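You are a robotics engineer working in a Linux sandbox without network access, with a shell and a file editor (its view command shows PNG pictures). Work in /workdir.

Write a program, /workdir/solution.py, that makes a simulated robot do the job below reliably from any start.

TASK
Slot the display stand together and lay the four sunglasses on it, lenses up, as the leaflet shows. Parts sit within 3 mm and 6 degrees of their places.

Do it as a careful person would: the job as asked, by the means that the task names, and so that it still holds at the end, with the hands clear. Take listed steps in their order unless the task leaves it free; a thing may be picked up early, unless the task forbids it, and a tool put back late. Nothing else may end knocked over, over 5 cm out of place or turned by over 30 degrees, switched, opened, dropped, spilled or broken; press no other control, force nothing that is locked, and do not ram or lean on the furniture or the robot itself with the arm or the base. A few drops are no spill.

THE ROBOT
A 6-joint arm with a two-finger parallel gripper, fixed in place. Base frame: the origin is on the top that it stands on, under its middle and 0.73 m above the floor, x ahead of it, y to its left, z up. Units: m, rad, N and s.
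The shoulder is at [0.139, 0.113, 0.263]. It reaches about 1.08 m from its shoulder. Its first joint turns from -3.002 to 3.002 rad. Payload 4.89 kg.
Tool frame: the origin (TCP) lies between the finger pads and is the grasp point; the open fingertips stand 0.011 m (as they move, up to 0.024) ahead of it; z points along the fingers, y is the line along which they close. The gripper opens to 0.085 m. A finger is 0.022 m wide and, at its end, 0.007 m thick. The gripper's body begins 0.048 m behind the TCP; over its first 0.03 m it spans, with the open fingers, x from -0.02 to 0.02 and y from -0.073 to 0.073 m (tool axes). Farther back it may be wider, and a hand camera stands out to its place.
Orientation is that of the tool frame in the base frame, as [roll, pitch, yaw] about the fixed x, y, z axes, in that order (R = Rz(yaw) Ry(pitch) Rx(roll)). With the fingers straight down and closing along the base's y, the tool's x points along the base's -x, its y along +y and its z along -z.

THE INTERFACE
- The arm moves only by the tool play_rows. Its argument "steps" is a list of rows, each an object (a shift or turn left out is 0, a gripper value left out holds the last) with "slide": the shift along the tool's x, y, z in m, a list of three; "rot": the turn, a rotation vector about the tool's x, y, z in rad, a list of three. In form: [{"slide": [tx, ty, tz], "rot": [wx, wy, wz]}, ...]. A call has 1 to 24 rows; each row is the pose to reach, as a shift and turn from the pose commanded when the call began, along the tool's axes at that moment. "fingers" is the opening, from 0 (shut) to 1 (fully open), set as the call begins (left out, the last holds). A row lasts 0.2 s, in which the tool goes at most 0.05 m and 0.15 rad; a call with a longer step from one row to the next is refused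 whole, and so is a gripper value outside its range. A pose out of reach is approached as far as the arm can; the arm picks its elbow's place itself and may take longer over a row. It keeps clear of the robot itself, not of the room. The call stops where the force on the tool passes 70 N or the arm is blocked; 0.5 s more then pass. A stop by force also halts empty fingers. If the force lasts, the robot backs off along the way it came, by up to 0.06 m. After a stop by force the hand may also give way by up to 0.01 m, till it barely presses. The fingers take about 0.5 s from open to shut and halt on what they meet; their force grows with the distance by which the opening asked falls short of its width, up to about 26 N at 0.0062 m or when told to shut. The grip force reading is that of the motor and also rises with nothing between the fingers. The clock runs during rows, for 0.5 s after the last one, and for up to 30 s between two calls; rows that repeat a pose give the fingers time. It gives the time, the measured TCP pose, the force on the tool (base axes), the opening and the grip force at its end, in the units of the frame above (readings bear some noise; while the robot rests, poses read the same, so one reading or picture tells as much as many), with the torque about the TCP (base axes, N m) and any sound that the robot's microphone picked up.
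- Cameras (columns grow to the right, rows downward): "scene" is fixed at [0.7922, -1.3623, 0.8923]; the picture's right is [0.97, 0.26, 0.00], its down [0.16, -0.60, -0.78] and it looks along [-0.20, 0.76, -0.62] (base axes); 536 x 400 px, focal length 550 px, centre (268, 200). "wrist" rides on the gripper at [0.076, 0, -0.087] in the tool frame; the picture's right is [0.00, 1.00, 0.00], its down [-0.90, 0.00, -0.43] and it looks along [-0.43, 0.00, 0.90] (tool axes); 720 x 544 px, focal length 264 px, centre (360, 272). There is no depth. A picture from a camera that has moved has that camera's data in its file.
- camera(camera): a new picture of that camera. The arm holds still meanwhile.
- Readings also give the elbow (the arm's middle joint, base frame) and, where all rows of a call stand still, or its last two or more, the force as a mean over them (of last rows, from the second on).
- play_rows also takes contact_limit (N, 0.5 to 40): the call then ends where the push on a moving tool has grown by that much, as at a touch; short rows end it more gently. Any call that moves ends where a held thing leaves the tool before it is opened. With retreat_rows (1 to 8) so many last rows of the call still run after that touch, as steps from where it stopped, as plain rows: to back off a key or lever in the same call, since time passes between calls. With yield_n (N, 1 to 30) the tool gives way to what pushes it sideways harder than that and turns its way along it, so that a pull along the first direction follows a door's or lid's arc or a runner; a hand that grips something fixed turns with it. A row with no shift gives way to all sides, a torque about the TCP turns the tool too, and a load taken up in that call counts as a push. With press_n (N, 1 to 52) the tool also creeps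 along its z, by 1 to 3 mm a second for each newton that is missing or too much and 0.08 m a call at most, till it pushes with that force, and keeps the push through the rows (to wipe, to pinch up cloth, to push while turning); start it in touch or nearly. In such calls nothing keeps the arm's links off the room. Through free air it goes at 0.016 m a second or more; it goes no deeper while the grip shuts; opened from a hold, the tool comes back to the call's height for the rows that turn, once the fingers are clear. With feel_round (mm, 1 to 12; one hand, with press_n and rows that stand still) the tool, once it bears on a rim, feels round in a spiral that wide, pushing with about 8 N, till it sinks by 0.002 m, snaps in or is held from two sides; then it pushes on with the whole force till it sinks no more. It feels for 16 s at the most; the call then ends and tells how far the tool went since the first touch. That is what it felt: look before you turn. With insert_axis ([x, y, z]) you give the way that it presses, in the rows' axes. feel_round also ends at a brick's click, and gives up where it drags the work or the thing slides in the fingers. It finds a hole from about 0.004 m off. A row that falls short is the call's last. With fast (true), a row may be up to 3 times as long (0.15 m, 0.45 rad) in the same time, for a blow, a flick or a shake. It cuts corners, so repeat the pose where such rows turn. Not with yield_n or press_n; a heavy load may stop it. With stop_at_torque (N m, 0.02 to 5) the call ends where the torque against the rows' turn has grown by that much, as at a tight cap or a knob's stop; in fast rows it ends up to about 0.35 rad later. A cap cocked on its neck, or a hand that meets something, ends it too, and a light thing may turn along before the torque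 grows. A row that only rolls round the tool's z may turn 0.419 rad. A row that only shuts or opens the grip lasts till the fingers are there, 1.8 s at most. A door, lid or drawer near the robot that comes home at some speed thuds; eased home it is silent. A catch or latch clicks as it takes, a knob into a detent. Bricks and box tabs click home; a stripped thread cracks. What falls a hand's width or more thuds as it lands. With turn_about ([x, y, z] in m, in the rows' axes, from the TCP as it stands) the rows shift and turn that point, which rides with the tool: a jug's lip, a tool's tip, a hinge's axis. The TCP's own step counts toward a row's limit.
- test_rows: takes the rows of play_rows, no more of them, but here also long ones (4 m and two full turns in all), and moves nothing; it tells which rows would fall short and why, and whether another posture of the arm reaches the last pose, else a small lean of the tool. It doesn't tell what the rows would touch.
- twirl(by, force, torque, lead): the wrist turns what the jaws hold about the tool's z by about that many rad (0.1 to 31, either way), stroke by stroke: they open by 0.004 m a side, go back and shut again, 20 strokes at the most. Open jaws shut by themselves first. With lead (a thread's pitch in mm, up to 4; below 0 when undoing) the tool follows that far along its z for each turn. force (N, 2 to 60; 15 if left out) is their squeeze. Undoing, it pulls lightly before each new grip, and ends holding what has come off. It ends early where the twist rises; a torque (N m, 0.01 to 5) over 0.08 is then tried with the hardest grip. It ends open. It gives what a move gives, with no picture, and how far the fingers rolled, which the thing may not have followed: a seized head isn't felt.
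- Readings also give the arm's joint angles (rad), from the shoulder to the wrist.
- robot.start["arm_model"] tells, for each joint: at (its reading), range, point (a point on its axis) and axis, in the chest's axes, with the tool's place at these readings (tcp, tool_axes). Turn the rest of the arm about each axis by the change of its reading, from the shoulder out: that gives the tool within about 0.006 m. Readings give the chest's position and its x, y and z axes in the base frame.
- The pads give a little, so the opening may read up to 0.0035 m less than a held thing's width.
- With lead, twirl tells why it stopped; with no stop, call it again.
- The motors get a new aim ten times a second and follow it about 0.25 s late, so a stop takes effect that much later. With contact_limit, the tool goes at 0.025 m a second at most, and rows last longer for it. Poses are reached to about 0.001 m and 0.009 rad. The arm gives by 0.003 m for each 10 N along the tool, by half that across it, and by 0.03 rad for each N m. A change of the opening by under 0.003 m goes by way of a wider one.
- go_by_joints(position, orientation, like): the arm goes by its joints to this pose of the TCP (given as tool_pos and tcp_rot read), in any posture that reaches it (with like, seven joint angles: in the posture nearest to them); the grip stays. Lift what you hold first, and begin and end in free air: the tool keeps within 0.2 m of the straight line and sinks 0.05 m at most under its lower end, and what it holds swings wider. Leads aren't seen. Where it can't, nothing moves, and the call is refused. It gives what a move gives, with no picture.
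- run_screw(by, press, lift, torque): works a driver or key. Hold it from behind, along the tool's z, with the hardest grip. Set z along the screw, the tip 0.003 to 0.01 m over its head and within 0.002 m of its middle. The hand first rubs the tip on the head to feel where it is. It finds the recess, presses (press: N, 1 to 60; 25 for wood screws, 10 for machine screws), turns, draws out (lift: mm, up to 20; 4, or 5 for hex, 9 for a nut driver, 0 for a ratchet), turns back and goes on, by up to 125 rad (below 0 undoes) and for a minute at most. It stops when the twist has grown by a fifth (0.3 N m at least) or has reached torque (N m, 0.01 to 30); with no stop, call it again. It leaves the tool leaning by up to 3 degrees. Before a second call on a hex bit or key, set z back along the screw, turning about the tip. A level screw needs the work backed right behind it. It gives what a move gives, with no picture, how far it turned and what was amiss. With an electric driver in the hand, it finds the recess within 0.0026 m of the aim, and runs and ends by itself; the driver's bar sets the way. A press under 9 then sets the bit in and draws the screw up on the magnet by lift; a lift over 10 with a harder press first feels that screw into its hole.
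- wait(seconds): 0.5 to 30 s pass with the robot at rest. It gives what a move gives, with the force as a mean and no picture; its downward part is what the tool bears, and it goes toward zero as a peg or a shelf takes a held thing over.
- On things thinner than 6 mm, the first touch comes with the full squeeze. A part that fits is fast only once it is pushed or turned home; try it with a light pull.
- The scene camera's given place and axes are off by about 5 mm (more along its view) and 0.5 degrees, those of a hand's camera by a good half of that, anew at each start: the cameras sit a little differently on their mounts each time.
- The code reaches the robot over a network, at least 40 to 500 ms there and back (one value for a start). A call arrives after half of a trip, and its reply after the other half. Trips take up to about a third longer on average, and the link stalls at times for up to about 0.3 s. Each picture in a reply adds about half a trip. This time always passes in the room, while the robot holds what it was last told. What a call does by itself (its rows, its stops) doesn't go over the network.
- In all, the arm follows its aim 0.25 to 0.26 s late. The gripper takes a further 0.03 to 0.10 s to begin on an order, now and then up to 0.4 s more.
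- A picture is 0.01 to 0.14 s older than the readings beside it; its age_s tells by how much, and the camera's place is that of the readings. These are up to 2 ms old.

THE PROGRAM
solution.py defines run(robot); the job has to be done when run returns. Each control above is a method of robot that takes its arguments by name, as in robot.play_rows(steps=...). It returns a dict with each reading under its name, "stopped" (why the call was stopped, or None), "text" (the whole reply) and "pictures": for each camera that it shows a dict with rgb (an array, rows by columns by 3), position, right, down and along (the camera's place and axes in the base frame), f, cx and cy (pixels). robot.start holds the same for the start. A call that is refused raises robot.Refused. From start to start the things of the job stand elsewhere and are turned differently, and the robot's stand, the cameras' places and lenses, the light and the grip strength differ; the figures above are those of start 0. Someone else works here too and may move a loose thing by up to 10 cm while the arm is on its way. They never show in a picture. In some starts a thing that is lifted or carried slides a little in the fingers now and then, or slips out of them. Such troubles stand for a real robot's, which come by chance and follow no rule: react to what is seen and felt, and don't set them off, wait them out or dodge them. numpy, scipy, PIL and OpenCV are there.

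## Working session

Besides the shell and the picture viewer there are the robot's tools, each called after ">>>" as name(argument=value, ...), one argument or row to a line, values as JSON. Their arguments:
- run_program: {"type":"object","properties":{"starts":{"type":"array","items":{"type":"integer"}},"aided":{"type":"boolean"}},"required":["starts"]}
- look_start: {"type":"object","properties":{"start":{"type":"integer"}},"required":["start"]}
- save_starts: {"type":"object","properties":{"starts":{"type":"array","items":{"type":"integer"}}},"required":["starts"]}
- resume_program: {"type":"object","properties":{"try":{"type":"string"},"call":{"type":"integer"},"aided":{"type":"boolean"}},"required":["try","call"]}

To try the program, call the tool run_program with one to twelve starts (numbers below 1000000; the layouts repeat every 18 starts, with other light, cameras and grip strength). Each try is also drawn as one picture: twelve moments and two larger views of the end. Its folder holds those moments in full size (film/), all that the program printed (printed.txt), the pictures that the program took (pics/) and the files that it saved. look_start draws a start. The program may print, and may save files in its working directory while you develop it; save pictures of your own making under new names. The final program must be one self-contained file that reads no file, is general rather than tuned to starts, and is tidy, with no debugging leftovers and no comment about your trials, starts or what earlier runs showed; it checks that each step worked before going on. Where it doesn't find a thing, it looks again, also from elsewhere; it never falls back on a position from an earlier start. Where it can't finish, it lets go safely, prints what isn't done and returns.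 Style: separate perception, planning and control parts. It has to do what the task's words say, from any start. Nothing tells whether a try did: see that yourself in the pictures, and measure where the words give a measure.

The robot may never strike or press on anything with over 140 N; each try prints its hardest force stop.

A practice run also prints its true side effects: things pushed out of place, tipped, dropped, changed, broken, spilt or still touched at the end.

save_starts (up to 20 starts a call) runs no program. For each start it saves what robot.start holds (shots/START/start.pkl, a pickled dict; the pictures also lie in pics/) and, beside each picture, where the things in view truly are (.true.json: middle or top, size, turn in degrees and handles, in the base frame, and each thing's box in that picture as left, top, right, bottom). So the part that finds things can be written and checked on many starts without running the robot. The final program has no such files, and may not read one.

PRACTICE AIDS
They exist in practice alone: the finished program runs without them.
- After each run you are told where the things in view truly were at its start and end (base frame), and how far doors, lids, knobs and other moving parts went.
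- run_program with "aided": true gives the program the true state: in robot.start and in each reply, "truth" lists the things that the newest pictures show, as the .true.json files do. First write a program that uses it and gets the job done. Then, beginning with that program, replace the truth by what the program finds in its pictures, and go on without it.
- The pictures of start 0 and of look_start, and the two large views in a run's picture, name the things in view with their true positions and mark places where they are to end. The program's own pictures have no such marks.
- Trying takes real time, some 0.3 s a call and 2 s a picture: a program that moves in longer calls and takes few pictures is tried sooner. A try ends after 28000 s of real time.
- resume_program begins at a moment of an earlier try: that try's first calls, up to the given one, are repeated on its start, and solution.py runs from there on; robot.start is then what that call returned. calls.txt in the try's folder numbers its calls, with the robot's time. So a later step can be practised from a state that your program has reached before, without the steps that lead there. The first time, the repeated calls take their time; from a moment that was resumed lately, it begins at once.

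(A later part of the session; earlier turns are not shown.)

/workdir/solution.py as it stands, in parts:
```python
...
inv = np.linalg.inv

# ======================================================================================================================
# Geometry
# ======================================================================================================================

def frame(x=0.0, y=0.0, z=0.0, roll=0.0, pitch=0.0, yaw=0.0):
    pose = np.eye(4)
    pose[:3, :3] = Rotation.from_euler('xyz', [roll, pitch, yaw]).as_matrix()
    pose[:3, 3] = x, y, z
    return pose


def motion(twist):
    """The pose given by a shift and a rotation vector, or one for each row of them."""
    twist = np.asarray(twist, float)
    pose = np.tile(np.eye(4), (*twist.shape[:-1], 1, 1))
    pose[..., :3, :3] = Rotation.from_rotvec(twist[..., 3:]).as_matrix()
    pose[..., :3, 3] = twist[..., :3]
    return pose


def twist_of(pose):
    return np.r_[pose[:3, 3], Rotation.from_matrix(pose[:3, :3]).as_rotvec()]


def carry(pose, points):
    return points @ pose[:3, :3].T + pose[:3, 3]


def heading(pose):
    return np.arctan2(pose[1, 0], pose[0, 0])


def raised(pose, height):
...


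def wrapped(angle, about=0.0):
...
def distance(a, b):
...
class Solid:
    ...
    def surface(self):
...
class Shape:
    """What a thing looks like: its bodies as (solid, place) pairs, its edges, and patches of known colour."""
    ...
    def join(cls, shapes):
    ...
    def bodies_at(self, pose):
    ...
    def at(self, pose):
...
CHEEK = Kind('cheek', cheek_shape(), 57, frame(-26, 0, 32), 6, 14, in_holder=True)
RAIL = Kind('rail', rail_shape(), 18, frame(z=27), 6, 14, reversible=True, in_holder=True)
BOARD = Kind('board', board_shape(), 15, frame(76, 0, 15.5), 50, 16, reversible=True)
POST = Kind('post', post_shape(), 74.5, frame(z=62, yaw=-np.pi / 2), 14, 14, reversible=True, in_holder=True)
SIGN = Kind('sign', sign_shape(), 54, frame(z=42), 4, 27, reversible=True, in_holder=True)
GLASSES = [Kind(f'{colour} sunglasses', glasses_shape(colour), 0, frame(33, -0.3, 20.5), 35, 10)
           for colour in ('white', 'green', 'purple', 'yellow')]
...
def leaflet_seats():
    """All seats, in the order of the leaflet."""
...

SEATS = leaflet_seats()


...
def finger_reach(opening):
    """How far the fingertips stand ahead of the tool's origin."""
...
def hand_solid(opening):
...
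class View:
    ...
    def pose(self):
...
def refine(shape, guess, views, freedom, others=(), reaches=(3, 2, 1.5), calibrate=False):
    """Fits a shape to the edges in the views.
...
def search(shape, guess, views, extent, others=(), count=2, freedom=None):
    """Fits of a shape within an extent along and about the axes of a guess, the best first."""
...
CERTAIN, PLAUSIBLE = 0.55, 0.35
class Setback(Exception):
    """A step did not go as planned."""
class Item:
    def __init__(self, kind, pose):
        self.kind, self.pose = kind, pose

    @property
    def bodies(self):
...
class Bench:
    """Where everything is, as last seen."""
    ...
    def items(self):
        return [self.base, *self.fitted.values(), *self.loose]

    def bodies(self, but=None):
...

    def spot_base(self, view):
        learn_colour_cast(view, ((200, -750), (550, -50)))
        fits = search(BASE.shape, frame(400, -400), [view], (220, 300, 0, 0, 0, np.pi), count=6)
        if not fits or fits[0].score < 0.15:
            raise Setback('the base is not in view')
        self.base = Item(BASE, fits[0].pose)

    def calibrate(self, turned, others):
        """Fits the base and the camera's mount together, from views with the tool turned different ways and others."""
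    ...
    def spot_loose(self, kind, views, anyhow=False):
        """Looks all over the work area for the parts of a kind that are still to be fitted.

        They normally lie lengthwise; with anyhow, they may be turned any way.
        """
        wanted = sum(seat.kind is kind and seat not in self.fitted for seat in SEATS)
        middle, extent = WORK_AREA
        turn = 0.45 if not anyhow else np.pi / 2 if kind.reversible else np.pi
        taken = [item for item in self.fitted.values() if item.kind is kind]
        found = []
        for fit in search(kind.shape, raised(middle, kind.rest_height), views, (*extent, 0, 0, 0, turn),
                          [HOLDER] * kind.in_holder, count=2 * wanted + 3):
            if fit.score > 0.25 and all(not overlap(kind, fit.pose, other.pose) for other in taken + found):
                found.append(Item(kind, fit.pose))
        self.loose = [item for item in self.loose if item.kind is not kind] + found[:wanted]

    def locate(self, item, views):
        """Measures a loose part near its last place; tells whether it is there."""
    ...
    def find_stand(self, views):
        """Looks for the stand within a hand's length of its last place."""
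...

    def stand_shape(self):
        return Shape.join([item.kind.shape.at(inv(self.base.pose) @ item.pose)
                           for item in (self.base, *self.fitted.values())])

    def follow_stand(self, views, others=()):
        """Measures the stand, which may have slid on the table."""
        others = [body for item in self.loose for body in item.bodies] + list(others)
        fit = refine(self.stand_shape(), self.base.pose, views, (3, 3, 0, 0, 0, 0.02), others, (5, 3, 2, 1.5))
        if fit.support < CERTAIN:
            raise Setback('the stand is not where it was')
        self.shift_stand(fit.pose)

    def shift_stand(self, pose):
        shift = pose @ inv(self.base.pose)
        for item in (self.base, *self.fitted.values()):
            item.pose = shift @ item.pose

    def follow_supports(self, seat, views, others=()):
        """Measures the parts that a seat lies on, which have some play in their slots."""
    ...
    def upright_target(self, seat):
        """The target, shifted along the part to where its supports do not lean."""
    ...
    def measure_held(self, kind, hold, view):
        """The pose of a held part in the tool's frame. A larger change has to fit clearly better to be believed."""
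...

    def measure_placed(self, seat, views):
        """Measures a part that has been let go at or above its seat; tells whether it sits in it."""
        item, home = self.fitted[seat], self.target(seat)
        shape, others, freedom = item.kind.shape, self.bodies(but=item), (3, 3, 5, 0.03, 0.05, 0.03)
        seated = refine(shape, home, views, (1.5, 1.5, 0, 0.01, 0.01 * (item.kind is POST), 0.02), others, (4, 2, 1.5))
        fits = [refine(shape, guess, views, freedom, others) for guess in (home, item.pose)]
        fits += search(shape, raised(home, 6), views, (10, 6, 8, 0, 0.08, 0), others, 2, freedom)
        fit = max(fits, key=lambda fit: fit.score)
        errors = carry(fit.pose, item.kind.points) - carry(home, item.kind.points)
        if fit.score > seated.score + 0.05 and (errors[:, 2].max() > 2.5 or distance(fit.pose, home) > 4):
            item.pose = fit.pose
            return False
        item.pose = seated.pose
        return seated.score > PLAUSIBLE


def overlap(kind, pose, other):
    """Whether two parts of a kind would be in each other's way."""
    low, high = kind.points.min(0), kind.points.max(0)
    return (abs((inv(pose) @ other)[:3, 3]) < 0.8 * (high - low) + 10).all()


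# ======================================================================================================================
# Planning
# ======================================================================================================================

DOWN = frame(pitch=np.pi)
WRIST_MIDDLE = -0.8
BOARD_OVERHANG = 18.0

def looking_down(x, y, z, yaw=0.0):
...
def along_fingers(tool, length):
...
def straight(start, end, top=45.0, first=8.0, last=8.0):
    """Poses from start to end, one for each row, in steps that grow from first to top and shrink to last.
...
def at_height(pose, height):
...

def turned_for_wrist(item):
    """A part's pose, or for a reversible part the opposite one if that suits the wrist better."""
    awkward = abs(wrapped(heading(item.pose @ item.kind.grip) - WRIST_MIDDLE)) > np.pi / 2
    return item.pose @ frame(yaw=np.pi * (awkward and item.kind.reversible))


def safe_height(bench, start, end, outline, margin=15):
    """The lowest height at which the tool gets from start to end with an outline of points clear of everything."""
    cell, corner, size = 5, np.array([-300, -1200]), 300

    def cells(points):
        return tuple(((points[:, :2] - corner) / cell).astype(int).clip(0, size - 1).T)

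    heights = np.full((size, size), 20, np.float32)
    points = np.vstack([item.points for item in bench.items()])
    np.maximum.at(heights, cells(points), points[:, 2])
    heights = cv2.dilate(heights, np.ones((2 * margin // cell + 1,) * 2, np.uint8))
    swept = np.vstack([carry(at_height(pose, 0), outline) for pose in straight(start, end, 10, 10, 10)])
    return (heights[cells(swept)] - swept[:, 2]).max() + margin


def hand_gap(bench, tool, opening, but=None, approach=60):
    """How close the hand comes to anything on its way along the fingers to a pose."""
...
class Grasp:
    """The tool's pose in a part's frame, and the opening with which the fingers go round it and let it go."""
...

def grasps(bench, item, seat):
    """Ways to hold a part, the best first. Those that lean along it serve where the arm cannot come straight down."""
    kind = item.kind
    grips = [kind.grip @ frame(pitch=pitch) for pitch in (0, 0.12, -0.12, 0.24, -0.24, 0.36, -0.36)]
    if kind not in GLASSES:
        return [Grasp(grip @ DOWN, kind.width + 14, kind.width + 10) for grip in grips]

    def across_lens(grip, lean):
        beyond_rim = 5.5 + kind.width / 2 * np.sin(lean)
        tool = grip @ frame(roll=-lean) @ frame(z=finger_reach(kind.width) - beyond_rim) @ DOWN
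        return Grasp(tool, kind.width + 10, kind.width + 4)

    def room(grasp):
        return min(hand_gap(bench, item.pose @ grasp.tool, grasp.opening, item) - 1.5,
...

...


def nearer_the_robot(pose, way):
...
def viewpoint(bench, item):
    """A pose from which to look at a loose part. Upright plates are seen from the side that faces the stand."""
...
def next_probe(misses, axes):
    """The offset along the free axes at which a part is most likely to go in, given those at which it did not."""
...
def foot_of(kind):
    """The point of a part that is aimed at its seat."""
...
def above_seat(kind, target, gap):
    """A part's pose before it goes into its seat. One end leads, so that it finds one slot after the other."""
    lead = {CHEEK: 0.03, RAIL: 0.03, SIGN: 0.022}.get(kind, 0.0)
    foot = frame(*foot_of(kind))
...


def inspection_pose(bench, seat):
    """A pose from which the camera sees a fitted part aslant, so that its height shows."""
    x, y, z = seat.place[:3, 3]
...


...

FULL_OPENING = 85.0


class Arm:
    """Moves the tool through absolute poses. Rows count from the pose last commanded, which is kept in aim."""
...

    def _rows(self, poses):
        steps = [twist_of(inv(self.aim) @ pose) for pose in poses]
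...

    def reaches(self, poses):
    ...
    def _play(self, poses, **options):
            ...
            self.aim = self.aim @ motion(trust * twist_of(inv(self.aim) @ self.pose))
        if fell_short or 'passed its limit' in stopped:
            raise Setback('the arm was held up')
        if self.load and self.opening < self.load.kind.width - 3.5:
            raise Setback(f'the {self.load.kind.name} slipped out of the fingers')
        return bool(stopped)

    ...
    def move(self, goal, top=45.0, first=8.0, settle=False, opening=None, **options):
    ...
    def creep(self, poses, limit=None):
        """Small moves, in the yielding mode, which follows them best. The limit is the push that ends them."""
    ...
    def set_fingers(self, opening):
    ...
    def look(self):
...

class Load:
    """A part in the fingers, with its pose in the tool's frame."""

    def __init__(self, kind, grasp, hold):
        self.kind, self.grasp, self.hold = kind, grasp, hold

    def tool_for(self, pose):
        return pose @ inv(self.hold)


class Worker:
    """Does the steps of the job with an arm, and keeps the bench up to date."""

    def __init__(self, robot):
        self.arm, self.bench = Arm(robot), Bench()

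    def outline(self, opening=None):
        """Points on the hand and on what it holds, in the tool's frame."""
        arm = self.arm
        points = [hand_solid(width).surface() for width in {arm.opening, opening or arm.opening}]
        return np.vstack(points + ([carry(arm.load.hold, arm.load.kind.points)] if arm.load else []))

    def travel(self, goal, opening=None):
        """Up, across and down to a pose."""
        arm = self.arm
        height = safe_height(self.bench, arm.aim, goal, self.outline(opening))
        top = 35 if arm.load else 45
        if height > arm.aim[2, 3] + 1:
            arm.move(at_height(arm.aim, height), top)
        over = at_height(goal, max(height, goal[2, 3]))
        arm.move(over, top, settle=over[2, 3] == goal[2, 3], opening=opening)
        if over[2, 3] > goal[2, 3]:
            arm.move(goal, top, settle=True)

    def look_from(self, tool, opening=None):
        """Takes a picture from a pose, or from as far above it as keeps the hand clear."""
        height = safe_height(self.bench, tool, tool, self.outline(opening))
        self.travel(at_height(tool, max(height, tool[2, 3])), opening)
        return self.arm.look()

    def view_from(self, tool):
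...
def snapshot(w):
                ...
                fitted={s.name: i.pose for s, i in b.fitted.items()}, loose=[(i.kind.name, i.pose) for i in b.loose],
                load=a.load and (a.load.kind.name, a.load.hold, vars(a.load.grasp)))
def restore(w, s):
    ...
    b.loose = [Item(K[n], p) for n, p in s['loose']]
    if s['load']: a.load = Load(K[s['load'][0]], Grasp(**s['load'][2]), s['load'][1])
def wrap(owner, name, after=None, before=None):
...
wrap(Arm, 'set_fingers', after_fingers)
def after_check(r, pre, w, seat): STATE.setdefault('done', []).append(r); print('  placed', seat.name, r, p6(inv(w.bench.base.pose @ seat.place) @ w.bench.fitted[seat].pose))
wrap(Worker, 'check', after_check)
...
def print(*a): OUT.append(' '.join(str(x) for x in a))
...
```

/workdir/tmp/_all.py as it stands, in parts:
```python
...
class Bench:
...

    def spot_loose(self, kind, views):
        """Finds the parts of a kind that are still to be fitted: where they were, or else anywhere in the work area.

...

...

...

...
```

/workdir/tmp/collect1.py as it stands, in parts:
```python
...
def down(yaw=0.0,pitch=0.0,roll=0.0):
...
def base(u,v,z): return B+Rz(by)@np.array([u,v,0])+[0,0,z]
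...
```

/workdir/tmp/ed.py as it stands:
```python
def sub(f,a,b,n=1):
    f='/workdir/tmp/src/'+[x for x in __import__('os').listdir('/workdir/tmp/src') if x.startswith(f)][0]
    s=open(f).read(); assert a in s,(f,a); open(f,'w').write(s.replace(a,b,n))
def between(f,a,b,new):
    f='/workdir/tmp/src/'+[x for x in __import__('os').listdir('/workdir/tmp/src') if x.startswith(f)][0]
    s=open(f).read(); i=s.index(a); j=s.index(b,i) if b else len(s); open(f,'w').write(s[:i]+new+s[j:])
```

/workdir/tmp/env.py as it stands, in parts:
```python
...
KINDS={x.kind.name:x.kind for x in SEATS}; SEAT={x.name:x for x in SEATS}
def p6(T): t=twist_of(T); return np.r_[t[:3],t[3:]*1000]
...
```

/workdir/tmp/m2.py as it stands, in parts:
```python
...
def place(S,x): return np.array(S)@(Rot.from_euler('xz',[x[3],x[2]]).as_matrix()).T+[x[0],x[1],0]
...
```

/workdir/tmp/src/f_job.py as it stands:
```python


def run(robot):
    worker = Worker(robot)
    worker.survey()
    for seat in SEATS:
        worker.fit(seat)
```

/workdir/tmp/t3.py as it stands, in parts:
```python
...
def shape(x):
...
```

View /workdir/tmp/a.png

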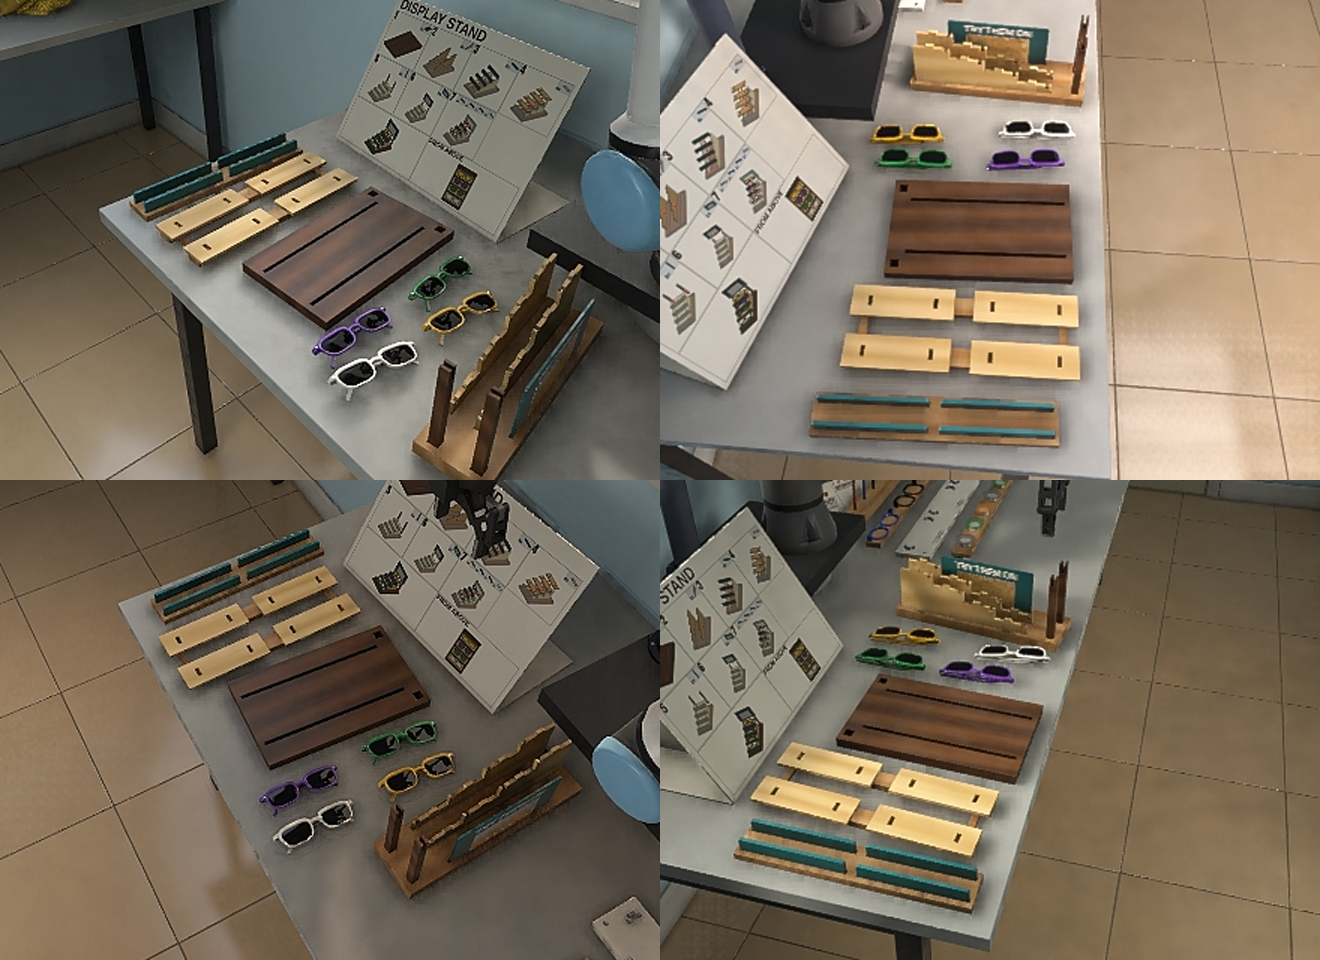

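```bash
cd /workdir/tmp; python3 - <<'EOF'
from ed import *
# ---------- bench
between('c',"    def follow_stand(","    def shift_stand(",'''    def follow_stand(self, views, others=(), but=None):
        """Measures the stand, which may have slid on the table."""
        others = [body for item in (*self.loose, but) if item for body in item.bodies] + list(others)
        fit = refine(self.stand_shape(but), self.base.pose, views, (3, 3, 0, 0, 0, 0.02), others, (5, 3, 2, 1.5))
        if fit.support < CERTAIN:
            raise Setback('the stand is not where it was')
        self.shift_stand(fit.pose)

''')
sub('c','''    def stand_shape(self):
        return Shape.join([item.kind.shape.at(inv(self.base.pose) @ item.pose)
                           for item in (self.base, *self.fitted.values())])''','''    def stand_shape(self, but=None):
        return Shape.join([item.kind.shape.at(inv(self.base.pose) @ item.pose)
                           for item in (self.base, *self.fitted.values()) if item is not but])''')
between('c',"    def measure_placed(","def overlap(",'''    def measure_placed(self, seat, views):
        """Measures a part that has been let go at or above its seat; tells whether it sits in it.

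        A part of which nothing is seen there is struck from the stand.
        """
        item, home = self.fitted[seat], self.target(seat)
        kind, others, freedom = item.kind, self.bodies(but=item), (3, 3, 5, 0.03, 0.05, 0.03)
        play = (3, 3, 0, 0.03, 0.01, 0.05) if kind in GLASSES else (1.5, 1.5, 0, 0.01, 0.01 * (kind is POST), 0.02)
        seated = max((refine(kind.shape, guess, views, play, others, (4, 2, 1.5))
                      for guess in (home, level_with(home, item.pose))), key=lambda fit: fit.score)
        fits = [refine(kind.shape, guess, views, freedom, others) for guess in (home, item.pose)]
        fits += search(kind.shape, raised(home, 6), views, (10, 6, 8, 0, 0.08, 0), others, 2, freedom)
        lifted = [fit for fit in fits if fit.score > seated.score + 0.05 and fit.pose[2, 3] > home[2, 3] - 1.5
                  and ((carry(fit.pose, kind.points) - carry(home, kind.points))[:, 2].max() > 2.5
                       or distance(fit.pose, seated.pose) > 4)]
        fit = max([seated, *lifted], key=lambda fit: fit.score)
        item.seen = fit.score > PLAUSIBLE
        if item.seen:
            item.pose = fit.pose
        error = twist_of(inv(self.base.pose @ seat.place) @ fit.pose)
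        return item.seen and fit is seated and np.linalg.norm(error[:3]) < 2.2 and np.linalg.norm(error[3:]) < 0.07


def level_with(home, pose):
    """A pose at the height of home and upright, with the place and heading of another."""
    return frame(*pose[:2, 3], home[2, 3], yaw=heading(pose))


''')
sub('c',"        self.kind, self.pose = kind, pose\n","        self.kind, self.pose, self.seen = kind, pose, True\n")
sub('c','''tells whether it sits in it.

        A part of which nothing is seen there is struck from the stand.
        """''','''tells whether it sits in it."""''')
# ---------- planning
between('d',"def turned_for_wrist(","def safe_height(","")
between('d',"def grasps(","    def across_lens(",'''def best_way_round(bench, item):
    """A part's pose, or for a reversible part the opposite one if that gives the hand room or suits the wrist."""
    kind = item.kind

    def merit(pose):
        room = hand_gap(bench, pose @ kind.grip @ DOWN, kind.width + 11, item)
        return min(room, 6) if kind is BOARD else 0, -abs(wrapped(heading(pose @ kind.grip) - WRIST_MIDDLE))

    return max([item.pose, item.pose @ frame(yaw=np.pi)], key=merit) if kind.reversible else item.pose


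def grasps(bench, item, seat):
    """Ways to hold a part, the best first. Those that lean along it serve where the arm cannot come straight down."""
    kind = item.kind
    grips = [kind.grip @ frame(pitch=pitch) for pitch in (0, 0.12, -0.12, 0.24, -0.24, 0.36, -0.36)]
    if kind not in GLASSES:
        return [Grasp(grip @ DOWN, kind.width + 11, kind.width + 10) for grip in grips]

''')
sub('d',"{CHEEK: 0.03, RAIL","{CHEEK: 0.04, RAIL")
between('d',"def inspection_pose(",None,'''def inspection_poses(bench, seat):
    """Poses from which the camera sees a fitted part aslant, so that its height shows."""
    x, y, z = seat.place[:3, 3]
    if seat.kind is CHEEK:
        poses = looking_down(20, 1.9 * y, 140), looking_down(30, 1.9 * y - 30, 170, -np.pi / 2)
    elif seat.kind is POST:
        poses = looking_down(x, y, 215, -np.pi / 2), looking_down(x + 10, 1.3 * y, 225)
    else:
        poses = looking_down(x + 60, -45, z + 75, -np.pi / 2), looking_down(x + 30, 0, z + 95)
    return [bench.base.pose @ pose for pose in poses]
''')
# ---------- control
sub('e','''        if fell_short or 'passed its limit' in stopped:
            raise Setback('the arm was held up')
        if self.load and self.opening < self.load.kind.width - 3.5:
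            raise Setback(f'the {self.load.kind.name} slipped out of the fingers')
''','''        if self.load and not self.holds(self.load.kind):
            kind, self.load = self.load.kind, None
            raise Setback(f'the {kind.name} slipped out of the fingers')
        if fell_short or 'passed its limit' in stopped or stopped and 'contact_limit' not in options:
            raise Setback('the arm was held up')
''')
sub('e',"    def _rows(self","    def holds(self, kind):\n        return abs(self.opening - kind.width) < min(kind.width / 2, 4)\n\n    def _rows(self")
sub('e','FULL_OPENING = 85.0\n','FULL_OPENING = 85.0\nPECK_FORCE = {CHEEK: 1.4, RAIL: 2.5, POST: 3.0, SIGN: 2.0}\n')
between('e',"class Load:",None,'''class Load:
    """A part in the fingers, with its pose in the tool's frame and the place that it was taken from."""

    def __init__(self, kind, grasp, hold, origin):
        self.kind, self.grasp, self.hold, self.origin = kind, grasp, hold, origin

    def tool_for(self, pose):
        return pose @ inv(self.hold)


class Worker:
    """Does the steps of the job with an arm, and keeps the bench up to date."""

    def __init__(self, robot):
        self.arm, self.bench = Arm(robot), Bench()

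    # Getting about and looking

    def outline(self, opening=None):
        """Points on the hand and on what it holds, in the tool's frame."""
        arm = self.arm
        points = [hand_solid(width).surface() for width in {arm.opening, opening or arm.opening}]
        return np.vstack(points + ([carry(arm.load.hold, arm.load.kind.points)] if arm.load else []))

    def travel(self, goal, opening=None):
        """Up, across and down to a pose. A load is lowered by feel."""
        arm = self.arm
        height = safe_height(self.bench, arm.aim, goal, self.outline(opening), 25 if arm.load else 15)
        top = 35 if arm.load else 45
        if height > arm.aim[2, 3] + 1:
            arm.move(at_height(arm.aim, height), top)
        over = at_height(goal, max(height, goal[2, 3]))
        arm.move(over, top, settle=over[2, 3] == goal[2, 3], opening=opening)
        if over[2, 3] > goal[2, 3] and arm.move(goal, top, settle=True, **({'contact_limit': 5} if arm.load else {})):
            raise Setback('something is in the way')

    def look_from(self, tool, opening=None):
        """Takes a picture from a pose, or from as far above it as keeps the hand clear."""
        height = safe_height(self.bench, tool, tool, self.outline(opening))
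        self.travel(at_height(tool, max(height, tool[2, 3])), opening)
        return self.arm.look()

    def view_from(self, tool):
        self.arm.move(tool, settle=True)
        return self.arm.look()

    def survey(self, aside):
        """Finds the base, calibrates the camera on it, and finds the loose parts."""
        arm, bench = self.arm, self.bench
        radius = np.linalg.norm(arm.aim[:2, 3])
        arm.move(looking_down(*arm.aim[:2, 3] * max(1, 560 / radius), 350), opening=20)
        overview = self.view_from(looking_down(400, -400 + aside, 380))
        bench.spot_base(overview)
        x, y = bench.base.pose[:2, 3]
        close = [self.view_from(looking_down(x + ahead, y, z, yaw))
                 for ahead, z, yaw in ((35, 200, -2.9), (0, 180, -1.57), (-35, 200, 0))]
        wide = [overview] + [self.view_from(looking_down(x - 10, y + left, 300)) for left in (-240, 250)]
        bench.calibrate(close, wide)
        for kind in KINDS:
            bench.spot_loose(kind, wide)

    def look_around(self, ahead):
        """Finds the stand and the loose parts anew."""
        arm, bench = self.arm, self.bench
        x, y = bench.base.pose[:2, 3]
        views = [self.look_from(looking_down(max(x, 380) + ahead, y + left, 330)) for left in (0, -240, 250)]
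        bench.find_stand(views)
        for kind in KINDS:
            bench.spot_loose(kind, views, in_hand=bool(arm.load) and arm.load.kind is kind)

    # Taking a part

    def find_part(self, seat):
        """Chooses a loose part for a seat and measures it from close by."""
        bench, kind = self.bench, seat.kind
        items = [item for item in bench.loose if item.kind is kind]
        if not items:
            raise Setback(f'no {kind.name} was found')
        item = min(items, key=lambda item: distance(item.pose, bench.target(seat)))
        item.pose = best_way_round(bench, item)
        for _ in range(3):
            expected = item.pose
            if not bench.locate(item, [self.look_from(viewpoint(bench, item), kind.width + 11)]):
                break
            if distance(item.pose, expected) < 8:
                return item
        raise Setback(f'the {kind.name} is not where it was')

    def choose_grasp(self, item, seat):
        for grasp in grasps(self.bench, item, seat):
            tool = nearer_the_robot(item.pose @ grasp.tool, 6)
            if self.arm.reaches([along_fingers(tool, -45), tool]):
                return grasp
        raise Setback(f'the {item.kind.name} is out of reach')

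    def take(self, item, seat):
        """Grips a part and lifts it out of its place."""
        arm, kind = self.arm, item.kind
        grasp = self.choose_grasp(item, seat)
        tool = item.pose @ grasp.tool
        self.travel(along_fingers(tool, -45), grasp.opening)
        if arm.move(tool, 5, settle=True, contact_limit=4):
            arm.move(along_fingers(tool, -45), 10, 2)
            raise Setback(f'the fingers met something on the way to the {kind.name}')
        hold = motion(twist_of(inv(arm.pose) @ tool) * (1, 0, 1, 0, 1, 0)) @ inv(grasp.tool)
        arm.set_fingers(0)
        if not arm.holds(kind):
            arm.set_fingers(grasp.opening)
            arm.move(along_fingers(tool, -45), 10, 2)
            raise Setback(f'the fingers missed the {kind.name}')
        self.bench.remove(item)
        arm.load = Load(kind, grasp, hold, item.pose)
        arm.move(raised(arm.aim, 30), 10, 2)

    # Putting it in

    def line_up(self, seat, aside=0.0):
        """Brings the held part over its seat and measures both; gives the part's target."""
        arm, bench, load = self.arm, self.bench, self.arm.load
        self.travel(load.tool_for(above_seat(seat.kind, bench.target(seat) @ frame(aside), 9)))
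        view = arm.look()
        load.hold = bench.measure_held(load.kind, load.hold, view)
        held = load.kind.shape.bodies_at(view.tool @ load.hold)
        bench.follow_stand([view], held)
        if seat.kind not in GLASSES:
            bench.follow_supports(seat, [view], held)
        target = bench.target(seat) @ frame(aside)
        arm.creep([load.tool_for(above_seat(seat.kind, target, 4))])
        return target

    def foot(self):
        """Where the point of the held part is that goes in first."""
        return carry(self.arm.pose @ self.arm.load.hold, foot_of(self.arm.load.kind))

    def foot_offset(self, target):
        return carry(inv(target), self.foot()) - foot_of(self.arm.load.kind)

    def tool_with_foot_at(self, point, facing):
        tool = facing.copy()
        tool[:3, 3] = point + self.arm.pose[:3, 3] - self.foot()
        return tool

    def lower(self, target, until, limit, offset=(0, 0), lift=0.0, facing=None):
        """Moves the held part to an offset from its target, then down to a height; tells whether it met something."""
        arm = self.arm
        facing = arm.aim if facing is None else facing
        home = carry(target, foot_of(arm.load.kind) + (*offset, 0))
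        height = self.foot()[2] - home[2] + lift
        arm.creep([self.tool_with_foot_at(home + (0, 0, height), facing)])
        rows = [self.tool_with_foot_at(home + (0, 0, h), facing) for h in np.arange(until, height, 0.8)[::-1]]
        return bool(rows) and arm.creep(rows, limit)

    def sink(self, target, until, axes=(1, 1), wobble=0.0):
        """Lowers the held part to a height over its target; where it meets a rim, tries again beside that.

        A part that enters two slots is also turned a little from try to try, by about the wobble.
        """
        kind, facing, lowest, misses = self.arm.load.kind, self.arm.aim, np.inf, []
        while len(misses) < 25:
            count = len(misses)
            turned = frame(yaw=wobble * np.log1p(count) * np.sin(4.3 * count)) @ facing
            limit = PECK_FORCE.get(kind, 1.2) + 0.04 * count
            stopped = self.lower(target, until, limit, next_probe(misses, axes), 1.5 * (count > 0), turned)
            *offset, height = self.foot_offset(target)
            if not stopped or height < max(until, 0) + 1.5:
                return
            misses = [np.array(offset)] + misses * int(height > lowest - 3)
            lowest = min(lowest, height)
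        raise Setback(f'the {kind.name} does not go in')

    def feel_groove_end(self, target):
        """Slides the cheek's back corner to the end of its groove; gives the target as felt.

        A stop well short of where the end was seen may be friction, and is tried once more.
        """
        arm = self.arm
        for _ in range(2):
            ways = np.arange(0.6, max(self.foot_offset(target)[0], 0) + 5, 0.6)
            if not arm.creep([frame(*-way * target[:3, 0]) @ arm.aim for way in ways], 2.2):
                raise Setback('the cheek has not found its groove')
            along, across, _ = self.foot_offset(target)
            if along < 1.2:
                break
        return target @ frame(along + 0.6, across)

    def press_home(self, target):
        """Levels the held part and presses it down."""
        arm, load = self.arm, self.arm.load
        level = load.tool_for(raised(target, 1.5))
        for way in straight(arm.aim, level, 2, 2, 2), []:
            arm.creep(way + [raised((way or [arm.aim])[-1], -h) for h in np.arange(0.8, 5, 0.8)], 5)
            height = (inv(target) @ arm.pose @ load.hold)[2, 3]
            if height < 1:
                break
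        if height > 3.5:
            raise Setback(f'the {load.kind.name} does not go all the way in')

    def slot_in(self, seat):
        target = self.line_up(seat)
        if seat.kind is CHEEK:
            self.sink(target @ frame(4), 10, (0, 1))
            target = self.feel_groove_end(target)
            self.lower(target, 1.5, 5)
        elif seat.kind is POST:
            self.sink(target, 4)
            target = target @ frame(*self.foot_offset(target)[:2])
        else:
            self.sink(target, 2.5, wobble=0.006)
            target = self.bench.upright_target(seat)
        self.press_home(target)

    def let_go(self, back=45):
        """Opens the fingers and draws them back; gives the part as it was left."""
        arm, load = self.arm, self.arm.load
        item = Item(load.kind, arm.pose @ load.hold)
        arm.load = None
        arm.set_fingers(load.grasp.release)
        arm.move(along_fingers(arm.aim, -back), 25, 2)
        return item

    def push_board_home(self, seat):
        """Pushes a board along the tabs by its end. As it drops over them, the fingers pass above it."""
        arm, opening = self.arm, 24
        start = self.bench.target(seat) @ frame(89, 0, 5.5 + finger_reach(opening)) @ DOWN
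        arm.move(raised(start @ frame(-BOARD_OVERHANG - 5), 20), opening=opening)
        arm.move(start @ frame(-BOARD_OVERHANG - 5), 10, settle=True)
        arm.creep([start @ frame(way) for way in np.r_[-BOARD_OVERHANG - 3:-4:2, -4:7:0.8]], 2)
        arm.move(raised(arm.aim @ frame(-3), 45), 25, 2)

    def put(self, seat):
        """Puts the held part into its seat and lets go."""
        if seat.kind is BOARD:
            self.sink(raised(self.line_up(seat, BOARD_OVERHANG), 6), -2, (0, 1))
            self.bench.fitted[seat] = self.let_go(25)
            self.push_board_home(seat)
        elif seat.kind in GLASSES:
            self.sink(self.line_up(seat), -3, (0, 1))
            self.bench.fitted[seat] = self.let_go()
        else:
            self.slot_in(seat)
            self.bench.fitted[seat] = self.let_go()

    # Checking and mending

    def check(self, seat):
        """Tells whether a part sits in its seat, looking a second time before it says no."""
        bench, views = self.bench, []
        for tool in inspection_poses(bench, seat):
            views.append(self.look_from(tool))
            bench.follow_stand(views, but=bench.fitted[seat])
            if bench.measure_placed(seat, views):
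                return True
        if not bench.fitted[seat].seen:
            del bench.fitted[seat]
        return False

    def rub_board_home(self, seat):
        """Moves a board that lies on its tabs about under the fingertips until it drops over them."""
        arm, bench, opening = self.arm, self.bench, 10
        board, target = bench.fitted[seat].pose, bench.target(seat)
        tips = frame(z=3 + finger_reach(opening)) @ DOWN
        self.travel(raised(level_with(board, board) @ tips, 12), opening)
        arm.creep([raised(arm.aim, -h) for h in np.arange(0.8, 20, 0.8)], 3)
        middle = at_height(target @ tips, arm.aim[2, 3] - 0.5)
        spiral = [middle @ frame(0.2 * turn * np.cos(turn), 0.15 * turn * np.sin(turn)) for turn in np.arange(0, 13, 0.6)]
        arm.creep(straight(arm.aim, middle, 1, 1, 1) + spiral)
        arm.move(raised(arm.aim, 40), 25, 2)

    def work_on(self, seat):
        """Does what is still needed for a seat: brings its part, or mends how that sits."""
        item = self.bench.fitted.get(seat)
        if item and seat.kind is BOARD:
            self.rub_board_home(seat)
            return
        if not self.arm.load:
            self.take(item or self.find_part(seat), seat)
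        self.put(seat)

    def fit(self, seat):
        """Gets a part into its seat; tells whether that worked."""
        setbacks = 0
        for attempt in range(6):
            try:
                if setbacks:
                    self.arm.move(raised(self.arm.aim, 40), 10, 2)
                    self.look_around(40 * (attempt % 3 - 1))
                if not (setbacks and seat in self.bench.fitted):
                    self.work_on(seat)
                setbacks = 0
                if self.check(seat):
                    return True
                print(f'{seat.name}: does not sit right yet')
                setbacks = seat not in self.bench.fitted
            except Setback as setback:
                print(f'{seat.name}: {setback}')
                setbacks = 1
        return False

    def withdraw(self):
        """Sets down what is still held where it came from, and lifts the hand clear."""
        arm = self.arm
        if arm.load:
            self.travel(arm.load.tool_for(raised(arm.load.origin, 25)))
            arm.move(raised(arm.aim, -27), 5, contact_limit=3)
            self.let_go()
        self.travel(looking_down(500, -400, 350))
''')
sub('a',"SEATS = leaflet_seats()","SEATS = leaflet_seats()\nKINDS = list(dict.fromkeys(seat.kind for seat in SEATS))")
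sub('c',"def spot_loose(self, kind, views):","def spot_loose(self, kind, views, in_hand=False):")
sub('c',"seat not in self.fitted for seat in SEATS)\n","seat not in self.fitted for seat in SEATS) - in_hand\n")
sub('c',"    def spot_base(",'''    def remove(self, item):
        self.loose = [other for other in self.loose if other is not item]
        self.fitted = {seat: other for seat, other in self.fitted.items() if other is not item}

    def spot_base(''')
open('src/f_job.py','w').write('''

# ======================================================================================================================
# The job
# ======================================================================================================================

def assemble(worker):
    """Works through the leaflet; gives the seats that are not done."""
    for aside in (0, 80, -80):
        try:
            worker.survey(aside)
            break
        except Setback as setback:
            print(f'survey: {setback}')
    else:
        return SEATS
    for number, seat in enumerate(SEATS):
        if not worker.fit(seat):
            return SEATS[number:]
    return []


def run(robot):
    worker = Worker(robot)
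    undone = assemble(worker)
    try:
        worker.withdraw()
    except Setback as setback:
        print(f'withdrawing: {setback}')
    print('Not done: ' + ', '.join(seat.name for seat in undone) if undone else 'The stand is complete.')
''')
sub('c',"return [self.base, *self.fitted.values(), *self.loose]","return [item for item in (self.base, *self.fitted.values(), *self.loose) if item]")
sub('z',"load=a.load and (a.load.kind.name, a.load.hold, vars(a.load.grasp)))","load=a.load and (a.load.kind.name, a.load.hold, vars(a.load.grasp), a.load.origin))")
sub('z',"Grasp(**s['load'][2]), s['load'][1])","Grasp(**s['load'][2]), s['load'][1], (s['load'] + (np.eye(4),))[3])")
sub('z',"def after_check(r, pre, w, seat): STATE.setdefault('done', []).append(r); print('  placed', seat.name, r, p6(inv(w.bench.base.pose @ seat.place) @ w.bench.fitted[seat].pose))","def after_check(r, pre, w, seat): print('  placed', seat.name, r, p6(inv(w.bench.base.pose @ seat.place) @ w.bench.fitted[seat].pose) if seat in w.bench.fitted else None)")
EOF
sed -i 's/^KINDS=/KINDLIST=KINDS; KINDS=/' env.py; python3 build.py dev; python3 -c "
import sys; sys.path.insert(0,'/workdir'); import solution"; python3 -m pyflakes ../solution.py 2>&1 | head
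```

```text
python3.13: No module named pyflakes
```

>>> run_program(
  starts=[43,44,45,46],
  aided=true,
)

```text
start 43: the program ran to its end; ended at 1117 s after 522 calls; force stops 0; side effects: none; picture: runs/028_start43/film.png
truly, at the start (base frame, m): stand base middle [0.45, -0.432, 0.009], turned 93.0 degrees; stepped cheek middle [0.353, -0.134, 0.057], turned 95.0 degrees; forked post middle [0.525, -0.112, 0.075], turned 95.0 degrees; stepped cheek middle [0.35, -0.098, 0.057], turned 95.0 degrees; forked post middle [0.52, -0.056, 0.075], turned 95.0 degrees; mirror sign middle [0.365, -0.059, 0.054], turned -175.0 degrees; front rail middle [0.51, -0.756, 0.018], turned -177.0 degrees; shelf board middle [0.527, -0.655, 0.015], turned 179.0 degrees; white sunglasses middle [0.522, -0.201, 0.013], turned -178.0 degrees; front rail middle [0.338, -0.764, 0.018], turned -177.0 degrees; shelf board middle [0.341, -0.652, 0.015], turned 179.0 degrees; green sunglasses middle [0.314, -0.282, 0.013], turned 179.0 degrees; front rail middle [0.508, -0.72, 0.018], turned -177.0 degrees; shelf board middle [0.528, -0.575, 0.015], turned 179.0 degrees; purple sunglasses middle [0.526, -0.287, 0.013], turned 176.0 degrees; front rail middle [0.337, -0.728, 0.018], turned -177.0 degrees
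truly, at the end (base frame, m): stand base middle [0.45, -0.432, 0.009], turned 93.0 degrees; stepped cheek middle [0.458, -0.382, 0.057], turned 93.0 degrees; forked post middle [0.314, -0.366, 0.076], turned 93.0 degrees; stepped cheek middle [0.463, -0.481, 0.057], turned 93.0 degrees; forked post middle [0.321, -0.51, 0.076], turned 93.0 degrees; mirror sign middle [0.317, -0.439, 0.172], turned 93.0 degrees; front rail middle [0.518, -0.429, 0.06], turned 93.0 degrees; shelf board middle [0.363, -0.436, 0.107], turned 93.0 degrees; white sunglasses middle [0.551, -0.428, 0.057], turned 93.0 degrees; front rail middle [0.392, -0.435, 0.104], turned 93.0 degrees; shelf board middle [0.426, -0.433, 0.085], turned 93.0 degrees; green sunglasses middle [0.488, -0.43, 0.079], turned 92.0 degrees; front rail middle [0.581, -0.426, 0.038], turned 93.0 degrees; shelf board middle [0.552, -0.427, 0.041], turned 93.0 degrees; purple sunglasses middle [0.425, -0.433, 0.101], turned 93.0 degrees; front rail middle [0.455, -0.432, 0.082], turned 93.0 degrees
first post: the post does not go in
first post: the post does not go in
The stand is complete.
end calls 522 clock 1116.5 cpu 81

start 44: the program ran to its end; ended at 454 s after 229 calls; force stops 0; side effects: none; picture: runs/028_start44/film.png
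truly, at the start (base frame, m): stand base middle [0.44, -0.44, 0.009], turned 90.0 degrees; stepped cheek middle [0.421, -0.157, 0.057], turned 90.0 degrees; forked post middle [0.594, -0.149, 0.075], turned 90.0 degrees; stepped cheek middle [0.421, -0.121, 0.057], turned 90.0 degrees; forked post middle [0.594, -0.093, 0.075], turned 90.0 degrees; mirror sign middle [0.439, -0.084, 0.054], turned -180.0 degrees; front rail middle [0.51, -0.76, 0.018], turned 179.0 degrees; shelf board middle [0.542, -0.658, 0.015], turned 179.0 degrees; white sunglasses middle [0.539, -0.22, 0.013], turned -168.0 degrees; front rail middle [0.338, -0.757, 0.018], turned 179.0 degrees; shelf board middle [0.356, -0.654, 0.015], turned 179.0 degrees; green sunglasses middle [0.353, -0.284, 0.013], turned 172.0 degrees; front rail middle [0.51, -0.724, 0.018], turned 179.0 degrees; shelf board middle [0.543, -0.578, 0.015], turned 179.0 degrees; purple sunglasses middle [0.545, -0.289, 0.013], turned 177.0 degrees; front rail middle [0.338, -0.721, 0.018], turned 179.0 degrees
truly, at the end (base frame, m): stand base middle [0.44, -0.44, 0.009], turned 90.0 degrees; stepped cheek middle [0.449, -0.39, 0.057], turned 90.0 degrees; forked post middle [0.594, -0.149, 0.075], turned 90.0 degrees; stepped cheek middle [0.45, -0.49, 0.057], turned 90.0 degrees; forked post middle [0.594, -0.093, 0.075], turned 90.0 degrees; mirror sign middle [0.439, -0.084, 0.054], turned -180.0 degrees; front rail middle [0.509, -0.749, 0.015], turned 180.0 degrees; shelf board middle [0.542, -0.658, 0.015], turned 179.0 degrees; white sunglasses middle [0.539, -0.22, 0.013], turned -168.0 degrees; front rail middle [0.444, -0.44, 0.082], turned 90.0 degrees; shelf board middle [0.356, -0.654, 0.015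], turned 179.0 degrees; green sunglasses middle [0.353, -0.284, 0.013], turned 173.0 degrees; front rail middle [0.57, -0.44, 0.038], turned 90.0 degrees; shelf board middle [0.543, -0.578, 0.015], turned 179.0 degrees; purple sunglasses middle [0.545, -0.289, 0.013], turned 177.0 degrees; front rail middle [0.508, -0.44, 0.06], turned 90.0 degrees
rail of step 2: the rail slipped out of the fingers
rail of step 4: no rail was found
rail of step 4: no rail was found
rail of step 4: the fingers missed the rail
rail of step 4: no rail was found
rail of step 4: no rail was found
rail of step 4: no rail was found
Not done: rail of step 4, board of step 1, board of step 2, board of step 3, board of step 4, first post, second post, sign, white sunglasses, green sunglasses, purple sunglasses, yellow sunglasses
end calls 229 clock 454.3 cpu 58

start 45: the program ran to its end; ended at 1081 s after 550 calls; force stops 0; side effects: none; picture: runs/028_start45/film.png
truly, at the start (base frame, m): stand base middle [0.409, -0.434, 0.009], turned 87.0 degrees; stepped cheek middle [0.326, -0.117, 0.057], turned 89.0 degrees; forked post middle [0.499, -0.111, 0.075], turned 89.0 degrees; stepped cheek middle [0.327, -0.081, 0.057], turned 89.0 degrees; forked post middle [0.5, -0.055, 0.075], turned 89.0 degrees; mirror sign middle [0.345, -0.044, 0.054], turned 179.0 degrees; front rail middle [0.471, -0.758, 0.018], turned 180.0 degrees; shelf board middle [0.495, -0.667, 0.015], turned 180.0 degrees; white sunglasses middle [0.501, -0.19, 0.013], turned 172.0 degrees; front rail middle [0.299, -0.758, 0.018], turned 180.0 degrees; shelf board middle [0.309, -0.666, 0.015], turned 180.0 degrees; green sunglasses middle [0.268, -0.284, 0.013], turned -169.0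 degrees; front rail middle [0.471, -0.722, 0.018], turned 180.0 degrees; shelf board middle [0.495, -0.587, 0.015], turned 180.0 degrees; purple sunglasses middle [0.484, -0.288, 0.013], turned 177.0 degrees; front rail middle [0.299, -0.722, 0.018], turned 180.0 degrees
truly, at the end (base frame, m): stand base middle [0.409, -0.434, 0.009], turned 87.0 degrees; stepped cheek middle [0.421, -0.385, 0.057], turned 87.0 degrees; forked post middle [0.28, -0.356, 0.076], turned 87.0 degrees; stepped cheek middle [0.418, -0.485, 0.057], turned 87.0 degrees; forked post middle [0.273, -0.5, 0.076], turned 87.0 degrees; mirror sign middle [0.276, -0.428, 0.172], turned 87.0 degrees; front rail middle [0.477, -0.437, 0.06], turned 88.0 degrees; shelf board middle [0.322, -0.43, 0.107], turned 88.0 degrees; white sunglasses middle [0.51, -0.439, 0.057], turned 87.0 degrees; front rail middle [0.351, -0.432, 0.104], turned 88.0 degrees; shelf board middle [0.385, -0.433, 0.085], turned 88.0 degrees; green sunglasses middle [0.448, -0.437, 0.079], turned 88.0 degrees; front rail middle [0.54, -0.44, 0.038], turned 88.0 degrees; shelf board middle [0.511, -0.439, 0.041], turned 88.0 degrees; purple sunglasses middle [0.386, -0.433, 0.101], turned 88.0 degrees; front rail middle [0.414, -0.435, 0.082], turned 88.0 degrees
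first post: the post does not go in
first post: the post does not go in
green sunglasses: the green sunglasses is not where it was
green sunglasses: no green sunglasses was found
The stand is complete.
end calls 550 clock 1080.7 cpu 93

start 46: the program ran to its end; ended at 1090 s after 553 calls; force stops 0; side effects: none; picture: runs/028_start46/film.png
truly, at the start (base frame, m): stand base middle [0.363, -0.394, 0.009], turned 91.0 degrees; stepped cheek middle [0.374, -0.066, 0.057], turned 85.0 degrees; forked post middle [0.547, -0.074, 0.075], turned 85.0 degrees; stepped cheek middle [0.378, -0.03, 0.057], turned 85.0 degrees; forked post middle [0.553, -0.018, 0.075], turned 85.0 degrees; mirror sign middle [0.399, 0.006, 0.054], turned 175.0 degrees; front rail middle [0.482, -0.706, 0.018], turned -180.0 degrees; shelf board middle [0.478, -0.611, 0.015], turned 180.0 degrees; white sunglasses middle [0.469, -0.15, 0.013], turned -179.0 degrees; front rail middle [0.31, -0.707, 0.018], turned -180.0 degrees; shelf board middle [0.292, -0.611, 0.015], turned 180.0 degrees; green sunglasses middle [0.3, -0.245, 0.013], turned -176.0 degrees; front rail middle [0.482, -0.67, 0.018], turned -180.0 degrees; shelf board middle [0.478, -0.531, 0.015], turned 180.0 degrees; purple sunglasses middle [0.502, -0.219, 0.013], turned -172.0 degrees; front rail middle [0.31, -0.671, 0.018], turned -180.0 degrees
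truly, at the end (base frame, m): stand base middle [0.363, -0.394, 0.009], turned 91.0 degrees; stepped cheek middle [0.372, -0.344, 0.057], turned 92.0 degrees; forked post middle [0.226, -0.326, 0.076], turned 91.0 degrees; stepped cheek middle [0.375, -0.444, 0.057], turned 91.0 degrees; forked post middle [0.229, -0.47, 0.076], turned 91.0 degrees; mirror sign middle [0.222, -0.398, 0.172], turned 91.0 degrees; front rail middle [0.306, -0.396, 0.104], turned 92.0 degrees; shelf board middle [0.276, -0.396, 0.107], turned 92.0 degrees; white sunglasses middle [0.465, -0.392, 0.057], turned 91.0 degrees; front rail middle [0.369, -0.394, 0.082], turned 92.0 degrees; shelf board middle [0.339, -0.395, 0.085], turned 92.0 degrees; green sunglasses middle [0.402, -0.394, 0.079], turned 91.0 degrees; front rail middle [0.494, -0.391, 0.038], turned 92.0 degrees; shelf board middle [0.465, -0.392, 0.041], turned 92.0 degrees; purple sunglasses middle [0.339, -0.396, 0.101], turned 91.0 degrees; front rail middle [0.432, -0.393, 0.06], turned 92.0 degrees
second post: the post does not go in
second post: the post does not go in
The stand is complete.
end calls 553 clock 1089.8 cpu 83
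```

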